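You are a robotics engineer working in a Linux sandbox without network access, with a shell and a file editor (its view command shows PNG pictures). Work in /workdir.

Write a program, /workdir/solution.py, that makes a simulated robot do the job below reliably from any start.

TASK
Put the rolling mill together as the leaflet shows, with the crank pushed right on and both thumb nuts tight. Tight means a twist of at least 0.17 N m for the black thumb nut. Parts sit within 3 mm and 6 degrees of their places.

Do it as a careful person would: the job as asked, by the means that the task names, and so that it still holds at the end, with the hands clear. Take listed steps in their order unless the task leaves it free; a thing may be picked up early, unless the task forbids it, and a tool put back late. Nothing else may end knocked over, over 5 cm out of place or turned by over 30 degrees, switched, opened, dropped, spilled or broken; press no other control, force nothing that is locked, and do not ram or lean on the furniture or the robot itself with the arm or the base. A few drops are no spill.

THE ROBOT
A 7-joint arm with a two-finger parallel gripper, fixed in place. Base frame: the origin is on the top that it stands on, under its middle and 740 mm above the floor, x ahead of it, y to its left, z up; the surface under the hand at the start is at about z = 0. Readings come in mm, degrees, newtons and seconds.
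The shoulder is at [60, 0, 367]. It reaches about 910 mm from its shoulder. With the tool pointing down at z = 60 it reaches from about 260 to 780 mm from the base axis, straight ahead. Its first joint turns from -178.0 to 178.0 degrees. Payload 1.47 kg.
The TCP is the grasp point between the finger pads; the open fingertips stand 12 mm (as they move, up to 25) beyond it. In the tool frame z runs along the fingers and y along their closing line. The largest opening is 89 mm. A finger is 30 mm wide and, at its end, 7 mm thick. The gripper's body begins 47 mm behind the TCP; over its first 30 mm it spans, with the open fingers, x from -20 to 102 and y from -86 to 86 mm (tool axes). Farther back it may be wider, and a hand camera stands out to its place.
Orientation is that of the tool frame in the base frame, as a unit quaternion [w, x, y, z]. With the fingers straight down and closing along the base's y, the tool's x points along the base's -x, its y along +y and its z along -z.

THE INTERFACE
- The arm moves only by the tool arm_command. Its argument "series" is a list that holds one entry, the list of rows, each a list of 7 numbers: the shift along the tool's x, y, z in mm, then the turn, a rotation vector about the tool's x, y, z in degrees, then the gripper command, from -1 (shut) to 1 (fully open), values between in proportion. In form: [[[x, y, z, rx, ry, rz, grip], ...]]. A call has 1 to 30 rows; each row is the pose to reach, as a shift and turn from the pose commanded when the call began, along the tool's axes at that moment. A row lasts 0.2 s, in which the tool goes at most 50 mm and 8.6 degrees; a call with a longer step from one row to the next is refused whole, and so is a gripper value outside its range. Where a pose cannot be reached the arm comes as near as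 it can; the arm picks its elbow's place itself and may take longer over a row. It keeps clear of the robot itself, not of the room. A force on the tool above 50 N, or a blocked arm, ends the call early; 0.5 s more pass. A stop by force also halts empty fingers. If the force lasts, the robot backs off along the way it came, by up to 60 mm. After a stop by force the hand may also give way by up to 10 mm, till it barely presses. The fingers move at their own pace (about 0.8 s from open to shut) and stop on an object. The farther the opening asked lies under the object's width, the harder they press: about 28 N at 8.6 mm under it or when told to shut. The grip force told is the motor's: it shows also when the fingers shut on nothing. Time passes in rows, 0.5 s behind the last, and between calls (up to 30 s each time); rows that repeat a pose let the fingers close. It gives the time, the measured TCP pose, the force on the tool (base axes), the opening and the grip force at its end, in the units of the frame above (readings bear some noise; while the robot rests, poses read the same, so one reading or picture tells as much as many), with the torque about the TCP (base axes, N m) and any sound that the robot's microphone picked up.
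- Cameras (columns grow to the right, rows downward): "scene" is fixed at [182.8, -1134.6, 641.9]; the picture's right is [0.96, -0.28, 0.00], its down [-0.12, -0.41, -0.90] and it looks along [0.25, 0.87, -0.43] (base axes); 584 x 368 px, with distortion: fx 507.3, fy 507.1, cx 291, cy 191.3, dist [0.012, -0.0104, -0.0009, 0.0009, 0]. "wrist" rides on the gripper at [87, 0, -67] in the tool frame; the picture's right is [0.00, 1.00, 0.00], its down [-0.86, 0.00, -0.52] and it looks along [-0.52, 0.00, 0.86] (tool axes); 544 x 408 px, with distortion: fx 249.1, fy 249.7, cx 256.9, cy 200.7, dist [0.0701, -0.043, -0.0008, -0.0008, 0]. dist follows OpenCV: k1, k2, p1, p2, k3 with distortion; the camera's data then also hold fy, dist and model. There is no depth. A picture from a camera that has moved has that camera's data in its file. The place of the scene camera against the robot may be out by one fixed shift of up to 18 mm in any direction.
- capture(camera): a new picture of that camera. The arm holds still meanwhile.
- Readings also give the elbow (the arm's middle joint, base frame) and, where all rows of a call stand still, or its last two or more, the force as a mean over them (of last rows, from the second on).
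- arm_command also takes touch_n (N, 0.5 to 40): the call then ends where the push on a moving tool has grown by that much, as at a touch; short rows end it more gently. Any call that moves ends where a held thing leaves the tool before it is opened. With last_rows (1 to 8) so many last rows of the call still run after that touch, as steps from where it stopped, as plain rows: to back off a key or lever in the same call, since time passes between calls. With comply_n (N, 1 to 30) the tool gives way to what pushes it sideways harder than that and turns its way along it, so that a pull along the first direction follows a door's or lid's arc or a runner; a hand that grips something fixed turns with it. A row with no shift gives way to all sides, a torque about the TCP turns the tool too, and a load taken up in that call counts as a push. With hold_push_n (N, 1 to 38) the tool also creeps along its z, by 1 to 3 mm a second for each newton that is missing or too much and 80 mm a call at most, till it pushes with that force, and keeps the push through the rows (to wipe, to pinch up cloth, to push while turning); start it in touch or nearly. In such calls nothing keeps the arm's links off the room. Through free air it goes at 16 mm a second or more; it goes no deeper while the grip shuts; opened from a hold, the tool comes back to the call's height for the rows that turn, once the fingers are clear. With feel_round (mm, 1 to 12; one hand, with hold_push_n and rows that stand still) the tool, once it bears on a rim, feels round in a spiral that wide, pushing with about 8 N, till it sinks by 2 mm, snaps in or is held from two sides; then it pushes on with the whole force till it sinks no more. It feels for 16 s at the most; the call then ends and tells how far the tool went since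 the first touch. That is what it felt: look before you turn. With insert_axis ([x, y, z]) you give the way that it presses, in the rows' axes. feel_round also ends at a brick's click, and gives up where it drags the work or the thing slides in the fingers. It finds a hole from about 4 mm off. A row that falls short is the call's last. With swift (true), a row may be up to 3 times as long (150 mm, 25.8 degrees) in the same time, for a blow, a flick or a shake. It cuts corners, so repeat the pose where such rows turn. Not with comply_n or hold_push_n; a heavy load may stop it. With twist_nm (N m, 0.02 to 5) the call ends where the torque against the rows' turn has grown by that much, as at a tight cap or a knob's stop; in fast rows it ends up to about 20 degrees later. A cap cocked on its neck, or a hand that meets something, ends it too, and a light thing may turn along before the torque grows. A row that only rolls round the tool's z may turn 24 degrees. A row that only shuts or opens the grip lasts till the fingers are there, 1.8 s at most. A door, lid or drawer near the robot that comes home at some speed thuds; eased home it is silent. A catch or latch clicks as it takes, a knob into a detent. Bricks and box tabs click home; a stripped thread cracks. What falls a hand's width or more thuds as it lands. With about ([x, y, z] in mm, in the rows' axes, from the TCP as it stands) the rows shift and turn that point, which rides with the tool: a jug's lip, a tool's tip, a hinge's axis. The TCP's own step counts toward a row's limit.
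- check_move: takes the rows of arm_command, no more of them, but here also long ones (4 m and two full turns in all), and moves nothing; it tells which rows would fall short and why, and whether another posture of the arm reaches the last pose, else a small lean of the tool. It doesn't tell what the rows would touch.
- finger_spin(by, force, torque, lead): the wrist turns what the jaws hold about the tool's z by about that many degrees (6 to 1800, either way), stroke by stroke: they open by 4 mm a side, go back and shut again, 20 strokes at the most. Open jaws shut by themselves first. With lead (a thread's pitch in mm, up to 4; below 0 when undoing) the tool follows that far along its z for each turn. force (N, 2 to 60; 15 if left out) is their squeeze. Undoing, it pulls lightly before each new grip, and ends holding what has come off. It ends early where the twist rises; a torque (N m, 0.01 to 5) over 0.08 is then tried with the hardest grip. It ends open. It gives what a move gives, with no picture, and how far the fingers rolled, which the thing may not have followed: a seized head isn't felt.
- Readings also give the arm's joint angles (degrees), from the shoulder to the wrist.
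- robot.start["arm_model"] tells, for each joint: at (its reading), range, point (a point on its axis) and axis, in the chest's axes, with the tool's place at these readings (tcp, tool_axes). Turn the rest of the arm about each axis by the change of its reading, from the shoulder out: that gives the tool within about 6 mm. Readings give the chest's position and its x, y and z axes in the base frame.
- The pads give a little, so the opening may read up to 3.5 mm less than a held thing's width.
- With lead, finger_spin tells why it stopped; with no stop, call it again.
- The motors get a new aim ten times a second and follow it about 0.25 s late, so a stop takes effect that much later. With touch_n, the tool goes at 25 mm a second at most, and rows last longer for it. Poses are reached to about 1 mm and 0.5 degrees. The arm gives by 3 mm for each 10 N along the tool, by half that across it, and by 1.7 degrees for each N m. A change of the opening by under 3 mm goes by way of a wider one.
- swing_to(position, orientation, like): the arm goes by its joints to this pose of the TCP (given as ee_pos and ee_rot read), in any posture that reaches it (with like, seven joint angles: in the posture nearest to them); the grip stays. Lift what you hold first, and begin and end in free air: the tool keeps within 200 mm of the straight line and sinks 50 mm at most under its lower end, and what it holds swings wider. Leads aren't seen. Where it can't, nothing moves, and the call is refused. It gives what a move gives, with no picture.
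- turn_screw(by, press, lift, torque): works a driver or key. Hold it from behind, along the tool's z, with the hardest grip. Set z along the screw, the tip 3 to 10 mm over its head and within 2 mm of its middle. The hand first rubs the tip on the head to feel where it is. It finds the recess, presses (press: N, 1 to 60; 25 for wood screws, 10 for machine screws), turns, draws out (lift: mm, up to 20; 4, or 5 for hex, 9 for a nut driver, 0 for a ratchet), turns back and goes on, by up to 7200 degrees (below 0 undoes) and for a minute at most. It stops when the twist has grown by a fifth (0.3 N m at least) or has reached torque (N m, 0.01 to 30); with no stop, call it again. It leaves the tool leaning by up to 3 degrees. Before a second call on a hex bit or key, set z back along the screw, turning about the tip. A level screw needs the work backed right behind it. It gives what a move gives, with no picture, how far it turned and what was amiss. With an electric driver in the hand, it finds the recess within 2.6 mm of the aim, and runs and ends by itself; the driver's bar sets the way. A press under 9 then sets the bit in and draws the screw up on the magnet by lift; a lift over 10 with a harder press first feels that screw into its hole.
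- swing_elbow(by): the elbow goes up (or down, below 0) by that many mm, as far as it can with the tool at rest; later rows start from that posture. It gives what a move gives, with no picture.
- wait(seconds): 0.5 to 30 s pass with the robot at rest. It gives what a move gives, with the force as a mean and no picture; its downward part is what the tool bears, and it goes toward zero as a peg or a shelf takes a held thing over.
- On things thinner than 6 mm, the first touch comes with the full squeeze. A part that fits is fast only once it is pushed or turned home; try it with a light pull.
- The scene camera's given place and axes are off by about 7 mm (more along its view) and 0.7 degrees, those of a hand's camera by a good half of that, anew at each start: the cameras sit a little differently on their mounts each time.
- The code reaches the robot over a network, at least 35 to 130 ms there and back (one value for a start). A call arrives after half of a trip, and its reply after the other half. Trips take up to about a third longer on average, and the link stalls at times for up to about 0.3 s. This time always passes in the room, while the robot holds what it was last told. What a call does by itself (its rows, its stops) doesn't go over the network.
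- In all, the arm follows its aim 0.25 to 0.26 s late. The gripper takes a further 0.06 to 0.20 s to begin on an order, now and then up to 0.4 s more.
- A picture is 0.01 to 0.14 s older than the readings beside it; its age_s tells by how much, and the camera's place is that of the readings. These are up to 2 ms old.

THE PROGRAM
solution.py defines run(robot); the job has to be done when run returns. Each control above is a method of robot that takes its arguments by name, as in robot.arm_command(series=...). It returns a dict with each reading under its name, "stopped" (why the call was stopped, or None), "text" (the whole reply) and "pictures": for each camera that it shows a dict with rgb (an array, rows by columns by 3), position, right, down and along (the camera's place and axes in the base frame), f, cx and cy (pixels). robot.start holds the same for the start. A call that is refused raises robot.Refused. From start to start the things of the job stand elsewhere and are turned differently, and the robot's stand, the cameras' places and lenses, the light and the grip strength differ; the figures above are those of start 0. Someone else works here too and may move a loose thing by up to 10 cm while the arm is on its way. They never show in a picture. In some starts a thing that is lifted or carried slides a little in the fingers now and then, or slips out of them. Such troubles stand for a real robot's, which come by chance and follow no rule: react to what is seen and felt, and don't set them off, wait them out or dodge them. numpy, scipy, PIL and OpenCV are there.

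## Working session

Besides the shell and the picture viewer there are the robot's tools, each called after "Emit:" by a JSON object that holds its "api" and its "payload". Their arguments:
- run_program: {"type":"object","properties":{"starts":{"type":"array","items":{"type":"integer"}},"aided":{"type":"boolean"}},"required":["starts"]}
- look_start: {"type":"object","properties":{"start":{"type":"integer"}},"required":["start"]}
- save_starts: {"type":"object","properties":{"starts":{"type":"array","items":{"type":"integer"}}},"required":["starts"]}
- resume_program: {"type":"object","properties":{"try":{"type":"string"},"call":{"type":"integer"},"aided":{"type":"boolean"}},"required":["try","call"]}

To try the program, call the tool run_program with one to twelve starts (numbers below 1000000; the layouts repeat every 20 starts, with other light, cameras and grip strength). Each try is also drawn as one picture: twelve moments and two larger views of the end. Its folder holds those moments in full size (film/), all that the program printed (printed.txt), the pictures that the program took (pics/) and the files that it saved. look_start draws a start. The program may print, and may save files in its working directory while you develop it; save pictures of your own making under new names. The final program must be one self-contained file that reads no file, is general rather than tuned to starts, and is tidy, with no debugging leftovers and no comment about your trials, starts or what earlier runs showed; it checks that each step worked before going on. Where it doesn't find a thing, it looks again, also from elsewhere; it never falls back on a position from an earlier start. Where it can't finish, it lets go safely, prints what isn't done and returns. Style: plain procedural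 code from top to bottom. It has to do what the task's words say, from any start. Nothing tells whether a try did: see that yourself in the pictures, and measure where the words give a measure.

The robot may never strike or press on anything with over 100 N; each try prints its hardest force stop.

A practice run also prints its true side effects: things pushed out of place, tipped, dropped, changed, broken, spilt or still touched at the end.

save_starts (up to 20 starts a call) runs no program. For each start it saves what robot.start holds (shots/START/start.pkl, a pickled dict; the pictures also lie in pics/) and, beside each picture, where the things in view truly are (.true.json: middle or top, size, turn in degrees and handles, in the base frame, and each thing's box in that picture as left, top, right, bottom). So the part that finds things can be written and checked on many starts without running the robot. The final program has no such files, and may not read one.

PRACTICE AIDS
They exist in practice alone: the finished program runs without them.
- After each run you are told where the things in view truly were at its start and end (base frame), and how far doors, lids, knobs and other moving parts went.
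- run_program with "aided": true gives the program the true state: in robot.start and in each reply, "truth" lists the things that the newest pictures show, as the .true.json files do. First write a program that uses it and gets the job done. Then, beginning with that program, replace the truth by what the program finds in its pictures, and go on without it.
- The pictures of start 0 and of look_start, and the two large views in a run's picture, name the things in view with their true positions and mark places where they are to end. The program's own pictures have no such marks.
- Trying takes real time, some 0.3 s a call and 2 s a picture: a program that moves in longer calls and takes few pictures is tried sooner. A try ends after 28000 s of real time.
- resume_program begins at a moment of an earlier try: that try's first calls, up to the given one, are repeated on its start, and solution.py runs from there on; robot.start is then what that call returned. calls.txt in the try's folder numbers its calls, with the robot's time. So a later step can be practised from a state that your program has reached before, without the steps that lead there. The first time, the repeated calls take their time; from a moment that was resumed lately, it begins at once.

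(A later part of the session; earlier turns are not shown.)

```bash
cd /workdir; ls; ls my src runs; cat my/pieces; cat my/build.sh; cat my/resume.txt; wc -l src/* my/m_mech.py my/devhooks.py
```

```text
__pycache__
my
pics
runs
shots
solution.py
src
start0
my:
P5.pkl
P5b.pkl
ba.py
build.sh
d5.py
d6.py
d_frame.py
d_parts.py
dev.py
devhooks.py
e1.py
e2.py
e3.py
e4.py
e5.py
fitdim.py
geo.py
h1.py
h2.py
h3.py
h4.py
i13.py
i13b.py
i13c.py
i13d.py
i13e.py
load.py
m_collect.py
m_mech.py
m_survey.py
meas.py
mlib.py
mock.py
mont.py
mont0.png
mont1.png
mont2.png
notes.py
p1.py
p2.py
p3.py
pieces
r1.py
resume.txt
scene.py
summ.py
summ2.py
t.png
t2.png
t3.png
t_ik.py
v1.py
v2.py
v3.py
v4.py
v5.py
v6.py
v7.py
x1.py

runs:
002_start1
003_start2
004_start7
005_start7
006_start7
007_start12
007_start5
008_start7
009_start0
009_start5
010_start0
010_start5
011_start0
012_start1
012_start2
012_start3
012_start4
012_start5
012_start6
012_start7
012_start8
012_start9
013_start10
013_start16
014_start1
014_start11
015_start11

src:
a_head.py
b_solid.py
c_parts.py
d_find.py
d_match.py
d_sight.py
e_arm.py
f_look.py
g_plan.py
h_work.py
src/a_head.py src/b_solid.py src/c_parts.py src/d_sight.py src/d_match.py src/d_find.py src/e_arm.py src/f_look.py src/g_plan.py src/h_work.py
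#!/bin/bash
# usage: build.sh piece...   (concatenates into solution.py)
cd /workdir; cat "$@" > solution.py; python3 -m py_compile solution.py && wc -l solution.py
/workdir/runs/015_start11/state_8_199.pkl
   63 src/a_head.py
  109 src/b_solid.py
  105 src/c_parts.py
  137 src/d_find.py
  172 src/d_match.py
   77 src/d_sight.py
  183 src/e_arm.py
   64 src/f_look.py
  111 src/g_plan.py
  227 src/h_work.py
  122 my/m_mech.py
   65 my/devhooks.py
 1435 total
```

```bash
cd /workdir; cat my/m_mech.py my/devhooks.py
```

```text
def make_step(kind, x, y, z, mouth, lean=66):
    rise = 162 - z - MODELS[kind]["corners"][:, 2].min()
    way = [X * 34, X * 34 + Z * rise / 2, X * 34 + Z * rise] if kind == "crank" else [Z * rise * share for share in (0.25, 0.5, 1)]
    return dict(kind=kind, place=shift(x, y, z), way=way, mouth=mouth, lean=lean)


STEPS = [make_step("bearing", -40, 0, 50, 76), make_step("bearing", 40, 0, 50, 76), make_step("long roller", 0, 0, 65.3, 28),
         make_step("bearing", -40, 0, 81, 45), make_step("bearing", 40, 0, 81, 45), make_step("grooved roller", 0, 0, 96.3, 28),
         make_step("pressure block", -40, 0, 112, 14), make_step("pressure block", 40, 0, 112, 14), make_step("guard", -63.3, 0, 12.2, 4),
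         make_step("plate", 0, 0, 126, 22.4), make_step("nut", 40, 40, 136, 12.4, 3), make_step("nut", -40, -40, 136, 12.4, 3),
         make_step("gear", -40, 0, 136, 13.5), make_step("gear", 40, 0, 136, 13.5), make_step("handle", 0, 0, 136, 13.5),
         make_step("crank", 66, 0, 65.3, 26)]


def move_frame(pose):
    frame = known("frame")
    for thing in things:
        if thing.get("seated"):
            thing["pose"] = pose @ inverse(frame["pose"]) @ thing["pose"]
    frame["pose"] = pose


def insert(step, hold):
    part, frame = now["held"], known("frame")
    place = inverse(frame["pose"]) @ hold["pose"]
    travel(shift(*hold["way"][-1]) @ hold["pose"] @ inverse(part["grip"]), hold["clear_posture"])
    picture = snap()
    note("hover", picture)
    measure_grip(picture)
    screens = besides(frame) + [dict(kind=part["kind"], pose=now["tool"] @ part["grip"])]
    pose = refine("frame", frame["pose"], [picture], ON_TABLE, (4, 2.5, 1.5, 1), screens, most=600)
    log(f"  frame merit {agreement('frame', pose, [picture], screens):.2f} moved {(inverse(frame['pose']) @ pose)[:2, 3].round(1)} {yaw_of(inverse(frame['pose']) @ pose):.1f} gap {now['gap']}")
    move_frame(pose)
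    goal, outward = pose @ place @ inverse(part["grip"]), pose[:3, :3] @ unit(step["way"][0])
    if step["kind"] == "crank":
        straight(shift(*hold["way"][0]) @ goal, pace=25)
    mouth = shift(*outward * (step["mouth"] + 4)) @ goal
    straight(mouth, pace=14)
    log("  mouth off", (inverse(pose) @ (now['tool'] - mouth))[:3, 3].round(1))
    base = now["force"]
    for attempt in range(3):
        short = feel_toward(goal, outward, [step["mouth"], 0], 8)
        log(f"  insert short {short:.1f} off {(inverse(pose) @ (now['tool'] - goal))[:3, 3].round(1)} {bool(now['stopped'])} force {(now['force'] - base) @ pose[:3, :3]} gap {now['gap']}")
        if short < 2 or step["kind"] in ("nut", "crank"):
            break
        follow([now["aim"]] * 2, hold_push_n=12, feel_round=3, insert_axis=(-outward @ now["aim"][:3, :3]).tolist())
        now["aim"] = now["tool"]
        log("  feel:", now["stopped"], now["text"].split("\n")[-1], (inverse(pose) @ (now['tool'] - goal))[:3, 3].round(1))
        goal = shift(*((now["tool"] - goal)[:3, 3] - outward * ((now["tool"] - goal)[:3, 3] @ outward))) @ goal
    if step["kind"] in ("nut", "crank"):
        save("at")
        raise SystemExit
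    let_go(hold)
    part.update(pose=pose @ place, seated=True)
    note("after", snap())


def views_of(place, count, distance, apart):
    views = []
    for _ in range(count):
        views.append(look_at(place, distance, views, apart))
    return views


def survey():
    take_posture()
    pictures = [snap()]
    now["white"] = white_of(pictures)
    pictures += sweep(370, -90, range(-72, 79, 25))
    frame = dict(kind="frame", pose=find_frame(pictures))
    frame["pose"] = refine("frame", frame["pose"], best_views(pictures, centre_of(frame), 8), ON_TABLE, (4, 3, 2, 1.5), calibrate=True)
    things.append(frame)
    things.append(find_easel(pictures))
    pictures += views_of(centre_of(frame), 4, 260, 85)
    frame["pose"] = refine("frame", frame["pose"], best_views(pictures, centre_of(frame), 10), ON_TABLE, (4, 3, 2, 1.5, 1, 1), calibrate=True, most=600)
    places = list(plain_oblongs(pictures, 276, 250, 2))
    for place in sorted(places, key=lambda place: differ(place, now["tool"])[0]):
        pictures += views_of(place[:3, 3], 2, 330, 100)
    things.extend(find_trays(pictures, places))
    for part in find_parts(pictures, WANTED, centre_of(frame), 560):
        if sum(t["kind"] == part["kind"] for t in things) < WANTED[part["kind"]]:
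            part["sure"] = part["merit"] > 0.5 and rested(part["kind"], part["pose"]) is not None and (part["pose"][2, 2] > 0.9 or "roller" in part["kind"])
            things.append(part)
    log("found", " ".join(f"{t['kind'][:4]} {t['merit']:.2f}{'' if t.get('sure', 1) else '?'}" for t in things[2:]))


def work(first):
    for number, step in list(enumerate(STEPS))[first:]:
        for attempt in range(6):
            save(number)
            parts = sorted([t for t in things if t["kind"] == step["kind"] and not t.get("seated")], key=lambda t: -t["merit"])
            if not parts:
                raise Trouble("none " + step["kind"])
            part = parts[0]
            if not part.get("sure"):
                examine(part)
                continue
            (first_hold, second_hold), direct = plan_move(part, step)
            log(f"{number} {step['kind']} direct={direct} cost {first_hold['cost']:.1f} call {now['robot'].calls} t={now['clock']:.0f}")
            try:
                pick(part, first_hold)
            except Trouble as trouble:
                log("  trouble:", trouble)
                continue
            if direct:
                insert(step, second_hold)
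                break
            put_down(second_hold)
        else:
            raise Trouble("gave up")


def run(robot):
    first = dev_begin(robot)
    if first is None:
        survey()
    try:
        work(first or 0)
    except (Trouble, SystemExit) as trouble:
        print("TROUBLE", trouble)


# dev hooks
import os, pickle, time


def log(*a):
    print(*a, flush=True)


class Counted:
    def __init__(s, robot, calls):
        s.robot, s.calls, s.Refused, s.start = robot, calls, robot.Refused, robot.start
        s.cmd = None

    def __getattr__(s, name):
        def call(**k):
            s.calls += 1
            r = getattr(s.robot, name)(**k)
            if "clock" in r:
                now["clock"], now["text"] = r["clock"], r["text"]
            extra = ""
            if "ee_pos" in r:
                w, x, y, z = r["ee_rot"]
                T = shift(*r["ee_pos"]); T[:3, :3] = Rotation.from_quat([x, y, z, w]).as_matrix()
                if name == "arm_command" and not r["stopped"] and s.cmd is not None and set(k) <= {"series", "touch_n"}:
                    row = k["series"][0][-1]
                    s.cmd = s.cmd @ shift(*row[:3]) @ turn(np.array(row[3:6]))
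                    extra = f"ERR {(T - s.cmd)[:3, 3].round(2).tolist()} {turn_of(T @ inverse(s.cmd)).round(2).tolist()} "
                else:
                    s.cmd = T
            with open("trace.txt", "a") as f:
                f.write(extra)
                f.write(f"{s.calls} {name} { {a: b for a, b in k.items() if a != 'series'} } rows={len(k['series'][0]) if 'series' in k else 0} | " + r["text"].replace("\n", " | ")[:700] + "\n")
            return r
        return call


def slim(x):
    if isinstance(x, dict):
        return {k: slim(v) for k, v in x.items() if k not in ("shades", "grain", "paints", "robot", "tools", "guesses")}
    return [slim(v) for v in x] if isinstance(x, list) else x


def lean(t):
    return {k: v for k, v in t.items() if k != "views"}


def note(tag, picture):
    pickle.dump(dict(tag=tag, picture=slim(picture), things=[lean(t) for t in things], tool=now["tool"], gap=now["gap"], mount=now["mount"], white=now["white"],
                     held=now["held"] and lean(now["held"])), open(f"note_{now['robot'].calls:04d}_{tag}.pkl", "wb"))


def save(tag):
    pickle.dump(dict(now=slim(now), things=slim(things), calls=now["robot"].calls, tag=tag), open(f"state_{tag}_{now['robot'].calls}.pkl", "wb"))


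def dev_begin(robot):
    if os.path.exists("/workdir/my/resume.txt"):
        state = pickle.load(open(open("/workdir/my/resume.txt").read().strip(), "rb"))
        now.update(state["now"], robot=Counted(robot, state["calls"]))
        things[:] = state["things"]
        return state["tag"]
    begin(Counted(robot, 0))
    now["clock"] = 0
```

```bash
cd /workdir; cat src/a_head.py src/b_solid.py src/c_parts.py src/d_sight.py
```

```text
"""Put the rolling mill together as its leaflet shows.

Lengths are in mm and angles in degrees. A pose is a 4x4 matrix. Every part is
a small model of convex solids; its pose is measured by laying the model's
edges over pictures of the hand camera.
"""
import functools
import itertools

import cv2
import numpy as np
from scipy import ndimage
from scipy.spatial import ConvexHull, KDTree
from scipy.spatial.transform import Rotation


# ---------------------------------------------------------------- geometry

X, Y, Z = np.eye(3)
inverse = np.linalg.inv


def unit(v):
    v = np.asarray(v, float)
    return v / (np.linalg.norm(v, axis=-1, keepdims=True) + 1e-12)


def shift(x=0.0, y=0.0, z=0.0):
    pose = np.eye(4)
    pose[:3, 3] = x, y, z
    return pose


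def turn(vector):
    pose = np.eye(4)
    pose[:3, :3] = Rotation.from_rotvec(vector, degrees=True).as_matrix()
    return pose


def carry(pose, points):
    return np.asarray(points, float) @ pose[:3, :3].T + pose[:3, 3]


def turn_of(pose):
    return Rotation.from_matrix(pose[:3, :3]).as_rotvec(degrees=True)


def yaw_of(pose):
    return np.degrees(np.arctan2(pose[1, 0], pose[0, 0]))


def angle_between(a, b):
    return np.degrees(np.arccos(np.clip(unit(a) @ unit(b), -1, 1)))


def part_of(step, share):
    return shift(*step[:3, 3] * share) @ turn(turn_of(step) * share)


def differ(a, b):
    """Distance and angle between two poses."""
    return np.linalg.norm(a[:3, 3] - b[:3, 3]), np.linalg.norm(turn_of(inverse(a) @ b))



# ------------------------------------------------------------------ solids

def loft(rings):
    """A convex solid through parallel rings of corners: its faces and edges."""
    rings = np.array(rings, float)
    n = rings.shape[1]
    middle = rings.mean((0, 1))
    following = np.roll(rings, -1, 1)
    sides = unit(np.cross(following[1:] - rings[:-1], rings[1:] - following[:-1]))
    sides *= np.sign(np.sum(sides * (rings[:-1] - middle), -1, keepdims=True))
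    cap = unit(np.cross(rings[0, 1] - rings[0, 0], rings[0, 2] - rings[0, 1]))
    cap *= np.sign(cap @ (rings[-1, 0] - middle))
    bands = np.concatenate([np.tile(-cap, (1, n, 1)), sides, np.tile(cap, (1, n, 1))])
    normals = np.vstack([-cap, cap, sides.reshape(-1, 3)])
    anchors = np.vstack([rings[0, 0], rings[-1, 0], rings[:-1].reshape(-1, 3)])
    around = np.stack([rings, following, bands[:-1], bands[1:]], 2).reshape(-1, 4, 3)
    along = np.stack([rings[:-1], rings[1:], sides, np.roll(sides, 1, 1)], 2).reshape(-1, 4, 3)
    return dict(corners=rings.reshape(-1, 3), normals=normals, offsets=np.sum(normals * anchors, 1),
                low=rings.min((0, 1)), high=rings.max((0, 1)), edges=np.vstack([around, along]),
                smooth=np.r_[np.zeros(len(around), bool), np.full(len(along), n > 8)])


def oblong(x0, x1, y0, y1, z):
    return [(x0, y0, z), (x1, y0, z), (x1, y1, z), (x0, y1, z)]


def box(x0, x1, y0, y1, z0, z1):
    return loft([oblong(x0, x1, y0, y1, z0), oblong(x0, x1, y0, y1, z1)])


def rod(axis, u, v, profile, n=24):
    """A turned solid along x or z through (u, v); the profile lists (place, radius)."""
    a = np.arange(n) * 2 * np.pi / n
    rings = [np.c_[u + r * np.cos(a), v + r * np.sin(a), np.full(n, h)] for h, r in profile]
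    return loft([ring if axis == "z" else ring[:, [2, 0, 1]] for ring in rings])


def depth_in(solids, points):
    """How deep points lie in a set of solids; below zero, about how far outside."""
    return np.max([np.min(s["offsets"] - points @ s["normals"].T, -1) for s in solids], 0)


def hidden(solids, points, eye):
    """Which points have one of the solids between them and the eye."""
    rays = eye - points
    near = 0.4 / np.linalg.norm(rays, axis=1)
    behind = np.zeros(len(points), bool)
    for s in solids:
        room = s["offsets"] - 0.02 - points @ s["normals"].T
        rate = rays @ s["normals"].T
        meet = room / np.where(rate == 0, 1e-9, rate)
        enter = np.maximum(np.where(rate < 0, meet, 0).max(1), near)
        behind |= enter < np.where(rate >= 0, meet, 1).min(1)
    return behind


def make_model(solids, holes=(), spacing=1.5, paint=None, painted=1, period=360, falls=(), feet=(0, 8)):
    """Solids with points along their open edges. Holes give only the rim at their far end."""
    rims = [h["edges"][len(h["corners"]) // 2:len(h["corners"])] for h in holes]
    edges = np.vstack([s["edges"] for s in solids] + rims)
    smooth = np.concatenate([s["smooth"] for s in solids] + [np.zeros(len(r), bool) for r in rims])
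    counts = np.maximum(1, np.round(np.linalg.norm(edges[:, 1] - edges[:, 0], axis=1) / spacing)).astype(int)
    index = np.repeat(np.arange(len(edges)), counts)
    share = np.concatenate([(np.arange(c) + 0.5) / c for c in counts])
    start, end, left, right = edges[index].transpose(1, 0, 2)
    points = start + (end - start) * share[:, None]
    tangents = unit(end - start)
    is_rim = index >= len(edges) - sum(map(len, rims))
    left = np.where(is_rim[:, None], right, left)
    around = [points + 0.1 * (np.cos(a) * left + np.sin(a) * np.cross(tangents, left))
              for a in (np.arange(16) + 0.5) * np.pi / 8]
    filled = sum(depth_in(solids, ring) > 0 for ring in around)
    keep = is_rim | np.where(smooth[index], filled <= 8, (filled != 8) & (filled < 15))
    corners = np.vstack([s["corners"] for s in solids])
    middle = (corners.min(0) + corners.max(0)) / 2
    skin = np.vstack([corners, points[keep]])
    skin = skin[np.sort(np.unique(np.round(skin / (2.5 * spacing)), axis=0, return_index=True)[1])]
    core = np.vstack([(s["corners"] + s["corners"].mean(0)) / 2 for s in solids[:painted]])
    return dict(solids=solids, points=points[keep], tangents=tangents[keep], left=left[keep], right=right[keep],
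                smooth=smooth[index][keep], corners=corners, skin=skin, middle=middle, half=corners.max(0) - middle,
                radius=np.linalg.norm(corners - middle, axis=1).max(), sights={}, core=core,
                paint=paint, period=period, rests=[np.eye(4), *falls], feet=feet)


def edges_in_sight(model, eye):
    """Indices of the edge points that are seen from an eye."""
    rays = eye - model["points"]
    left, right = np.sum(model["left"] * rays, 1) > 0, np.sum(model["right"] * rays, 1) > 0
    facing = np.flatnonzero(np.where(model["smooth"], left != right, left | right))
    return facing[~hidden(model["solids"], model["points"][facing], eye)]


def distances(model, poses, other, pose, most=25.0):
    """About how far a model at each of the poses stays from another model; below zero where they meet."""
    least = np.full(len(poses), most)
    relative = inverse(pose) @ poses
    apart = np.abs(relative[:, :3, :3] @ model["middle"] + relative[:, :3, 3] - other["middle"]) - other["half"]
    close = np.flatnonzero(np.linalg.norm(np.maximum(apart, 0), axis=1) < model["radius"] + most)
    for part in np.array_split(close, len(close) // 40 + 1):
        for a, b, at in ((model, other, relative[part]), (other, model, inverse(relative[part]))):
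            points = a["skin"] @ at[:, :3, :3].transpose(0, 2, 1) + at[:, None, :3, 3]
            for solid in b["solids"]:
                within = (points > solid["low"] - most) & (points < solid["high"] + most)
                i, j = np.nonzero(within[..., 0] & within[..., 1] & within[..., 2])
                if len(i):
                    np.minimum.at(least, part[i], -depth_in([solid], points[i, j]))
    return least


# ------------------------------------------------------------------- parts

BOTH = (1, -1)
FULL_OPENING = 89.0
LENS_ON_TOOL = shift(86.5, 0, -68) @ turn(Y * -31.1) @ turn(Z * 90)


def frame_solids():
    solids = [box(-86.5, 57.3, -61.3, 61.3, 0, 12.2), box(-77.2, -73.7, -23, 23, 12.2, 16), box(-53, -49.5, -23, 23, 12.2, 16)]
    for a in BOTH:
        solids += [box(32 * a, 47.8 * a, -13.7, 13.7, 12.2, 50), box(-32, 32, 40.8 * a, 49.8 * a, 12.2, 38.7),
                   box(-77.2, -49.5, 23 * a, 26.5 * a, 12.2, 16)]
        for b in BOTH:
            post = [oblong(32 * a, 47.8 * a, 13.7 * b, 49.8 * b, z) for z in (12.2, 122.1)]
            top = 148.4 if a == b else 134.6
            solids += [loft(post + [oblong(33.9 * a, 45.9 * a, 15.6 * b, 49.8 * b, 126)]),
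                       rod("z", 40 * a, 40 * b, [(126, 2.65), (top, 2.65)], 12)]
    return solids


def flanges(height):
    return [box(8.95 * a, 11.85 * a, 12.9 * b, 16.8 * b, 0, height) for a in BOTH for b in BOTH]


def bearing_solids():
    cheeks = [loft([oblong(-11.85, 11.85, inner * b, 12.9 * b, z) for inner, z in ((6.55, 0), (6.55, 27.3), (8.95, 31))])
              for b in BOTH]
    return [box(-11.85, 11.85, -6.55, 6.55, 0, 9.4)] + cheeks + flanges(31)


def roller_solids(end, lands):
    return [rod("x", 0, 0, [(-64, 16), (-54, 16)]), rod("x", 0, 0, [(-54, 5.9), (end, 5.9)], 12)] + [
        rod("x", 0, 0, [(a, 14.9), (b, 14.9)]) for a, b in lands]


def make_models():
    """Each kind of thing with its paint, the ways it may lie, and the turn about z that leaves it alike."""
    on_x, on_y = [turn(Y * 90 * a) for a in BOTH], [turn(X * 90 * a) for a in BOTH]
    stand = [box(-140, 140, -130, 220, 70, 100), rod("z", 0, 0, [(0, 125), (70, 125)], 12), rod("z", 60, 0, [(100, 64), (420, 64)], 12)]
    easel = loft([oblong(-210, 210, 0, 193, 0), oblong(-210, 210, 0, 193, 4), oblong(-210, 210, 150, 156, 270)])
    cradles = [box(35.5 * a, 44.5 * a, y + 6.5 * b, y + 13.5 * b, 8, 30) for a in BOTH for b in BOTH for y in (35, 100)]
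    rests = [box(-120, -5, y - 4, y + 4, 8, 16) for y in (40, 100)] + [rod("z", x, y, [(8, 9), (16, 9)], 12)
                                                                       for x, y in ((85, -75), (0, -40), (-85, -40))]
    rests += [box(29, 41, 56, 84, 8, 80), rod("x", 70, 66.6, [(41, 5), (67, 5)], 12), rod("z", 85, -75, [(16, 3), (24, 3)], 12)]
    lands = [(-27, -20.5), (-14.5, -9.8), (-5.2, 0.1), (3.2, 7.3), (9.8, 27)]
    guard = [box(-9.25, -6.95, -22, 22, 0, 108), box(-6.95, 9.25, -19.7, 19.7, 105.7, 108)]
    guard += [box(-6.95, 9.25, 19.7 * b, 22 * b, 0, 108) for b in BOTH]
    plate = [box(-29, 29, -18, 18, 0, 10)] + [box(29 * a, 51 * a, -51, 51, 0, 10) for a in BOTH]
    plate += [rod("z", x, 0, [(10, 3.9), (23.5, 3.9)], 12) for x in (-40, 0, 40)]
    plate_holes = [rod("z", 40 * a, 40 * b, [(0, 3.5), (10, 3.5)], 12) for a in BOTH for b in BOTH]
    handle = [rod("x", 0, 46.4, [(-28.6, 6), (28.6, 6)], 12), rod("z", 0, 0, [(0, 16), (10, 16)]),
              rod("z", 0, 0, [(10, 7.2), (42, 7.2)], 12)]
    crank = [rod("x", 0, 0, [(-12.35, 11), (12.35, 11)]), box(-5.5, 1.5, -5.4, 5.4, -47, -9),
             rod("x", 0, -39.7, [(1.5, 6.9), (36.5, 6.9)], 12)]
    bores = [rod("x", 0, 0, [(0, 6.3), (12.35 * a, 6.3)], 12) for a in BOTH]
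    nut = [rod("z", 0, 0, [(5.5, 12.2), (15, 12.2)]), rod("z", 0, 0, [(0, 5.5), (5.5, 5.5)], 12)]
    return {
        "frame": make_model(frame_solids(), spacing=3, paint="blue", painted=15, feet=(0,)),
        "stand": make_model(stand, spacing=5),
        "leaflet": make_model([loft([oblong(-210, 210, 0, 4, 4), oblong(-210, 210, 150, 154, 268)])], spacing=6),
        "easel": make_model([easel], spacing=6),
        "roller tray": make_model([box(-130, 130, -145, 145, 0, 8)] + cradles, [box(-123, 123, -138, 138, 0, 8)], spacing=4),
        "gear tray": make_model([box(-135, 135, -145, 145, 0, 8)] + rests, [box(-128, 128, -138, 138, 0, 8)], spacing=4),
        "plate": make_model(plate, plate_holes, spacing=2, paint="blue", painted=3, period=180, feet=(0, 8, 16)),
        "guard": make_model(guard, spacing=2, paint="yellow", painted=4, falls=on_x + on_y),
        "gear": make_model([rod("z", 0, 0, [(0, 24), (10, 24)], 36)], [rod("z", 0, 0, [(0, 4.5), (10, 4.5)], 12)],
                           paint="yellow", period=0, feet=(0, 8, 16)),
        "handle": make_model(handle, paint="red", period=180, falls=[turn(X * 103)]),
        "long roller": make_model(roller_solids(80, [(-27, 27)]), paint="dark", feet=(0, 12)),
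        "grooved roller": make_model(roller_solids(52, lands), paint="dark", feet=(0, 12)),
        "crank": make_model(crank, bores, paint="dark", falls=[turn(X * 96 * a) for a in BOTH]),
        "bearing": make_model(bearing_solids(), paint="bronze", painted=3, period=180, falls=on_x[:1] + on_y[:1]),
        "pressure block": make_model([box(-11.85, 11.85, -12.9, 12.9, 0, 12)] + flanges(12), paint="dark", period=180),
        "nut": make_model(nut, [rod("z", 0, 0, [(5, 3), (15, 3)], 12)], paint="dark", period=0,
                          falls=[turn(X * 50), turn(X * 90), turn(X * 180)]),
    }


MODELS = make_models()


def fingertip(gap):
    """How far the fingertips stand beyond the TCP."""
    return np.sqrt(55 ** 2 - (gap / 2 - 9) ** 2) - 30


def finger_solids(gap):
    tip, side = fingertip(gap), gap / 2
    solids = []
    for b in BOTH:
        solids += [loft([oblong(-15, 15, side * b, (side + thick) * b, tip - back) for thick, back in ((7, 0), (13, 17), (13, 38))]),
                   loft([oblong(-17, 17, side * b, (side + 14) * b, tip - 38), oblong(-19, 19, side * b, (side + 42) * b, tip - 61),
                         oblong(-19, 19, 0, 58 * b, -100)])]
    return solids


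PALM = [loft([oblong(-20, 20, -50, 50, -47), oblong(-34, 34, -50, 50, -110)]), box(58, 103, -23, 23, -115, -56),
        box(-56, -30, -22, 22, -118, -68), box(-40, 62, -42, 42, -190, -108)]


@functools.cache
def hand_model(gap):
    return make_model(finger_solids(gap) + PALM, spacing=1.6)


# ---------------------------------------------------------------- pictures

now = {"mount": np.eye(4), "white": np.ones(3), "bias": np.zeros(3)}


def make_picture(raw, gap):
    """A picture of the hand camera, with a mask of what the fingers leave free."""
    told = shift(*raw["position"])
    told[:3, :3] = Rotation.from_matrix(np.transpose([raw["right"], raw["down"], raw["along"]])).as_matrix()
    picture = dict(rgb=raw["rgb"], told=told, focus=np.array([raw["f"], raw.get("fy", raw["f"])]),
                   centre=np.array([raw["cx"], raw["cy"]]), dist=np.array(raw.get("dist", np.zeros(5))))
    covered = np.zeros(raw["rgb"].shape[:2], np.uint8)
    for solid in finger_solids(gap) + PALM[:1]:
        seen = carry(inverse(LENS_ON_TOOL @ now["mount"]), solid["corners"])
        pixels = seen[:, :2] / np.maximum(seen[:, 2:], 8) * picture["focus"] + picture["centre"]
        cv2.fillConvexPoly(covered, cv2.convexHull(pixels.astype(np.int32)), 1)
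    covered[int(picture["centre"][1] + 0.7 * picture["focus"][1]):] = 1
    picture["free"] = cv2.erode(1 - cv2.dilate(covered, np.ones((25, 25))), np.ones((7, 7)), borderValue=0)
    return picture


def eye_of(picture):
    return (picture["told"] @ now["mount"])[:3, 3]


def project(picture, points, mount=None):
    """Pixels of points; those out of the lens's field get a pixel far outside."""
    seen = carry(inverse(picture["told"] @ (now["mount"] if mount is None else mount)), points)
    depth = np.maximum(seen[..., 2], 1e-3)
    x, y = seen[..., 0] / depth, seen[..., 1] / depth
    k1, k2, p1, p2, k3 = picture["dist"]
    r = x * x + y * y
    scale = 1 + r * (k1 + r * (k2 + r * k3)) + 2 * (p1 * y + p2 * x)
    pixels = np.stack([x * scale + p2 * r, y * scale + p1 * r], -1) * picture["focus"] + picture["centre"]
    return np.where(r[..., None] < 2.3, pixels, -1e4)


def sample(image, pixels, how=cv2.INTER_LINEAR):
    """An image's values at an array of pixels; zero outside it."""
    grid = pixels.astype(np.float32).reshape(-1, pixels.shape[-2], 2)
    return cv2.remap(image, grid, None, how).reshape(pixels.shape[:-1] + image.shape[2:])


def in_view(picture, pixels):
    return sample(picture["free"], pixels, cv2.INTER_NEAREST) > 0


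def white_of(pictures):
    """The colour in which the camera shows the arm's white base."""
    spots = np.array([now["shoulder"] + (0, y, z) for y in (-10, 0, 10) for z in range(-230, -140, 10)])
    colours = np.vstack([sample(p["rgb"] * p["free"][..., None], project(p, spots)) for p in pictures]).astype(float)
    colours = colours[(colours.min(1) > 100) & (colours.max(1) < 250) & (colours.min(1) > 0.7 * colours.max(1))]
    return np.median(colours / colours[:, 1:2], 0) if len(colours) else np.ones(3)


PAINTS = ("plain", "blue", "yellow", "red", "bronze", "dark")


def paints(picture):
    """For each pixel, from 0 to 255, how well it matches each paint."""
    def above(value, low, high):
        return np.clip((value - low) / (high - low), 0, 1)

    if "paints" not in picture:
        rgb = cv2.GaussianBlur(picture["rgb"], (0, 0), 0.7).astype(np.float32) / now["white"].astype(np.float32) + 6
        r, g, b = cv2.split(rgb)
        warm, ruddy, golden = (r - b) / (r + b), (r - g) / (r + g), (g - b) / (g + b)
        light = rgb.max(2)
        around = cv2.resize(cv2.medianBlur(picture["rgb"].max(2)[::4, ::4], 21), light.shape[::-1]) + 6.0
        layers = [above(warm, 0.17, 0.11), above(warm, -0.1, -0.18),
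                  above(golden, 0.2, 0.3) * above(ruddy - 0.2 * golden, 0.12, 0.06) * above(light, 50, 80),
                  above(ruddy, 0.27, 0.37) * above(golden, 0.18, 0.1), above(warm, 0.36, 0.48) * above(ruddy, 0.08, 0.13) * above(golden, 0.12, 0.2),
                  above(light / around, 0.85, 0.6) * above(warm, 0.16, 0.08) * above(warm, -0.24, -0.16)]
        picture["paints"] = (255 * np.dstack(layers)).astype(np.uint8)
    return picture["paints"]
```

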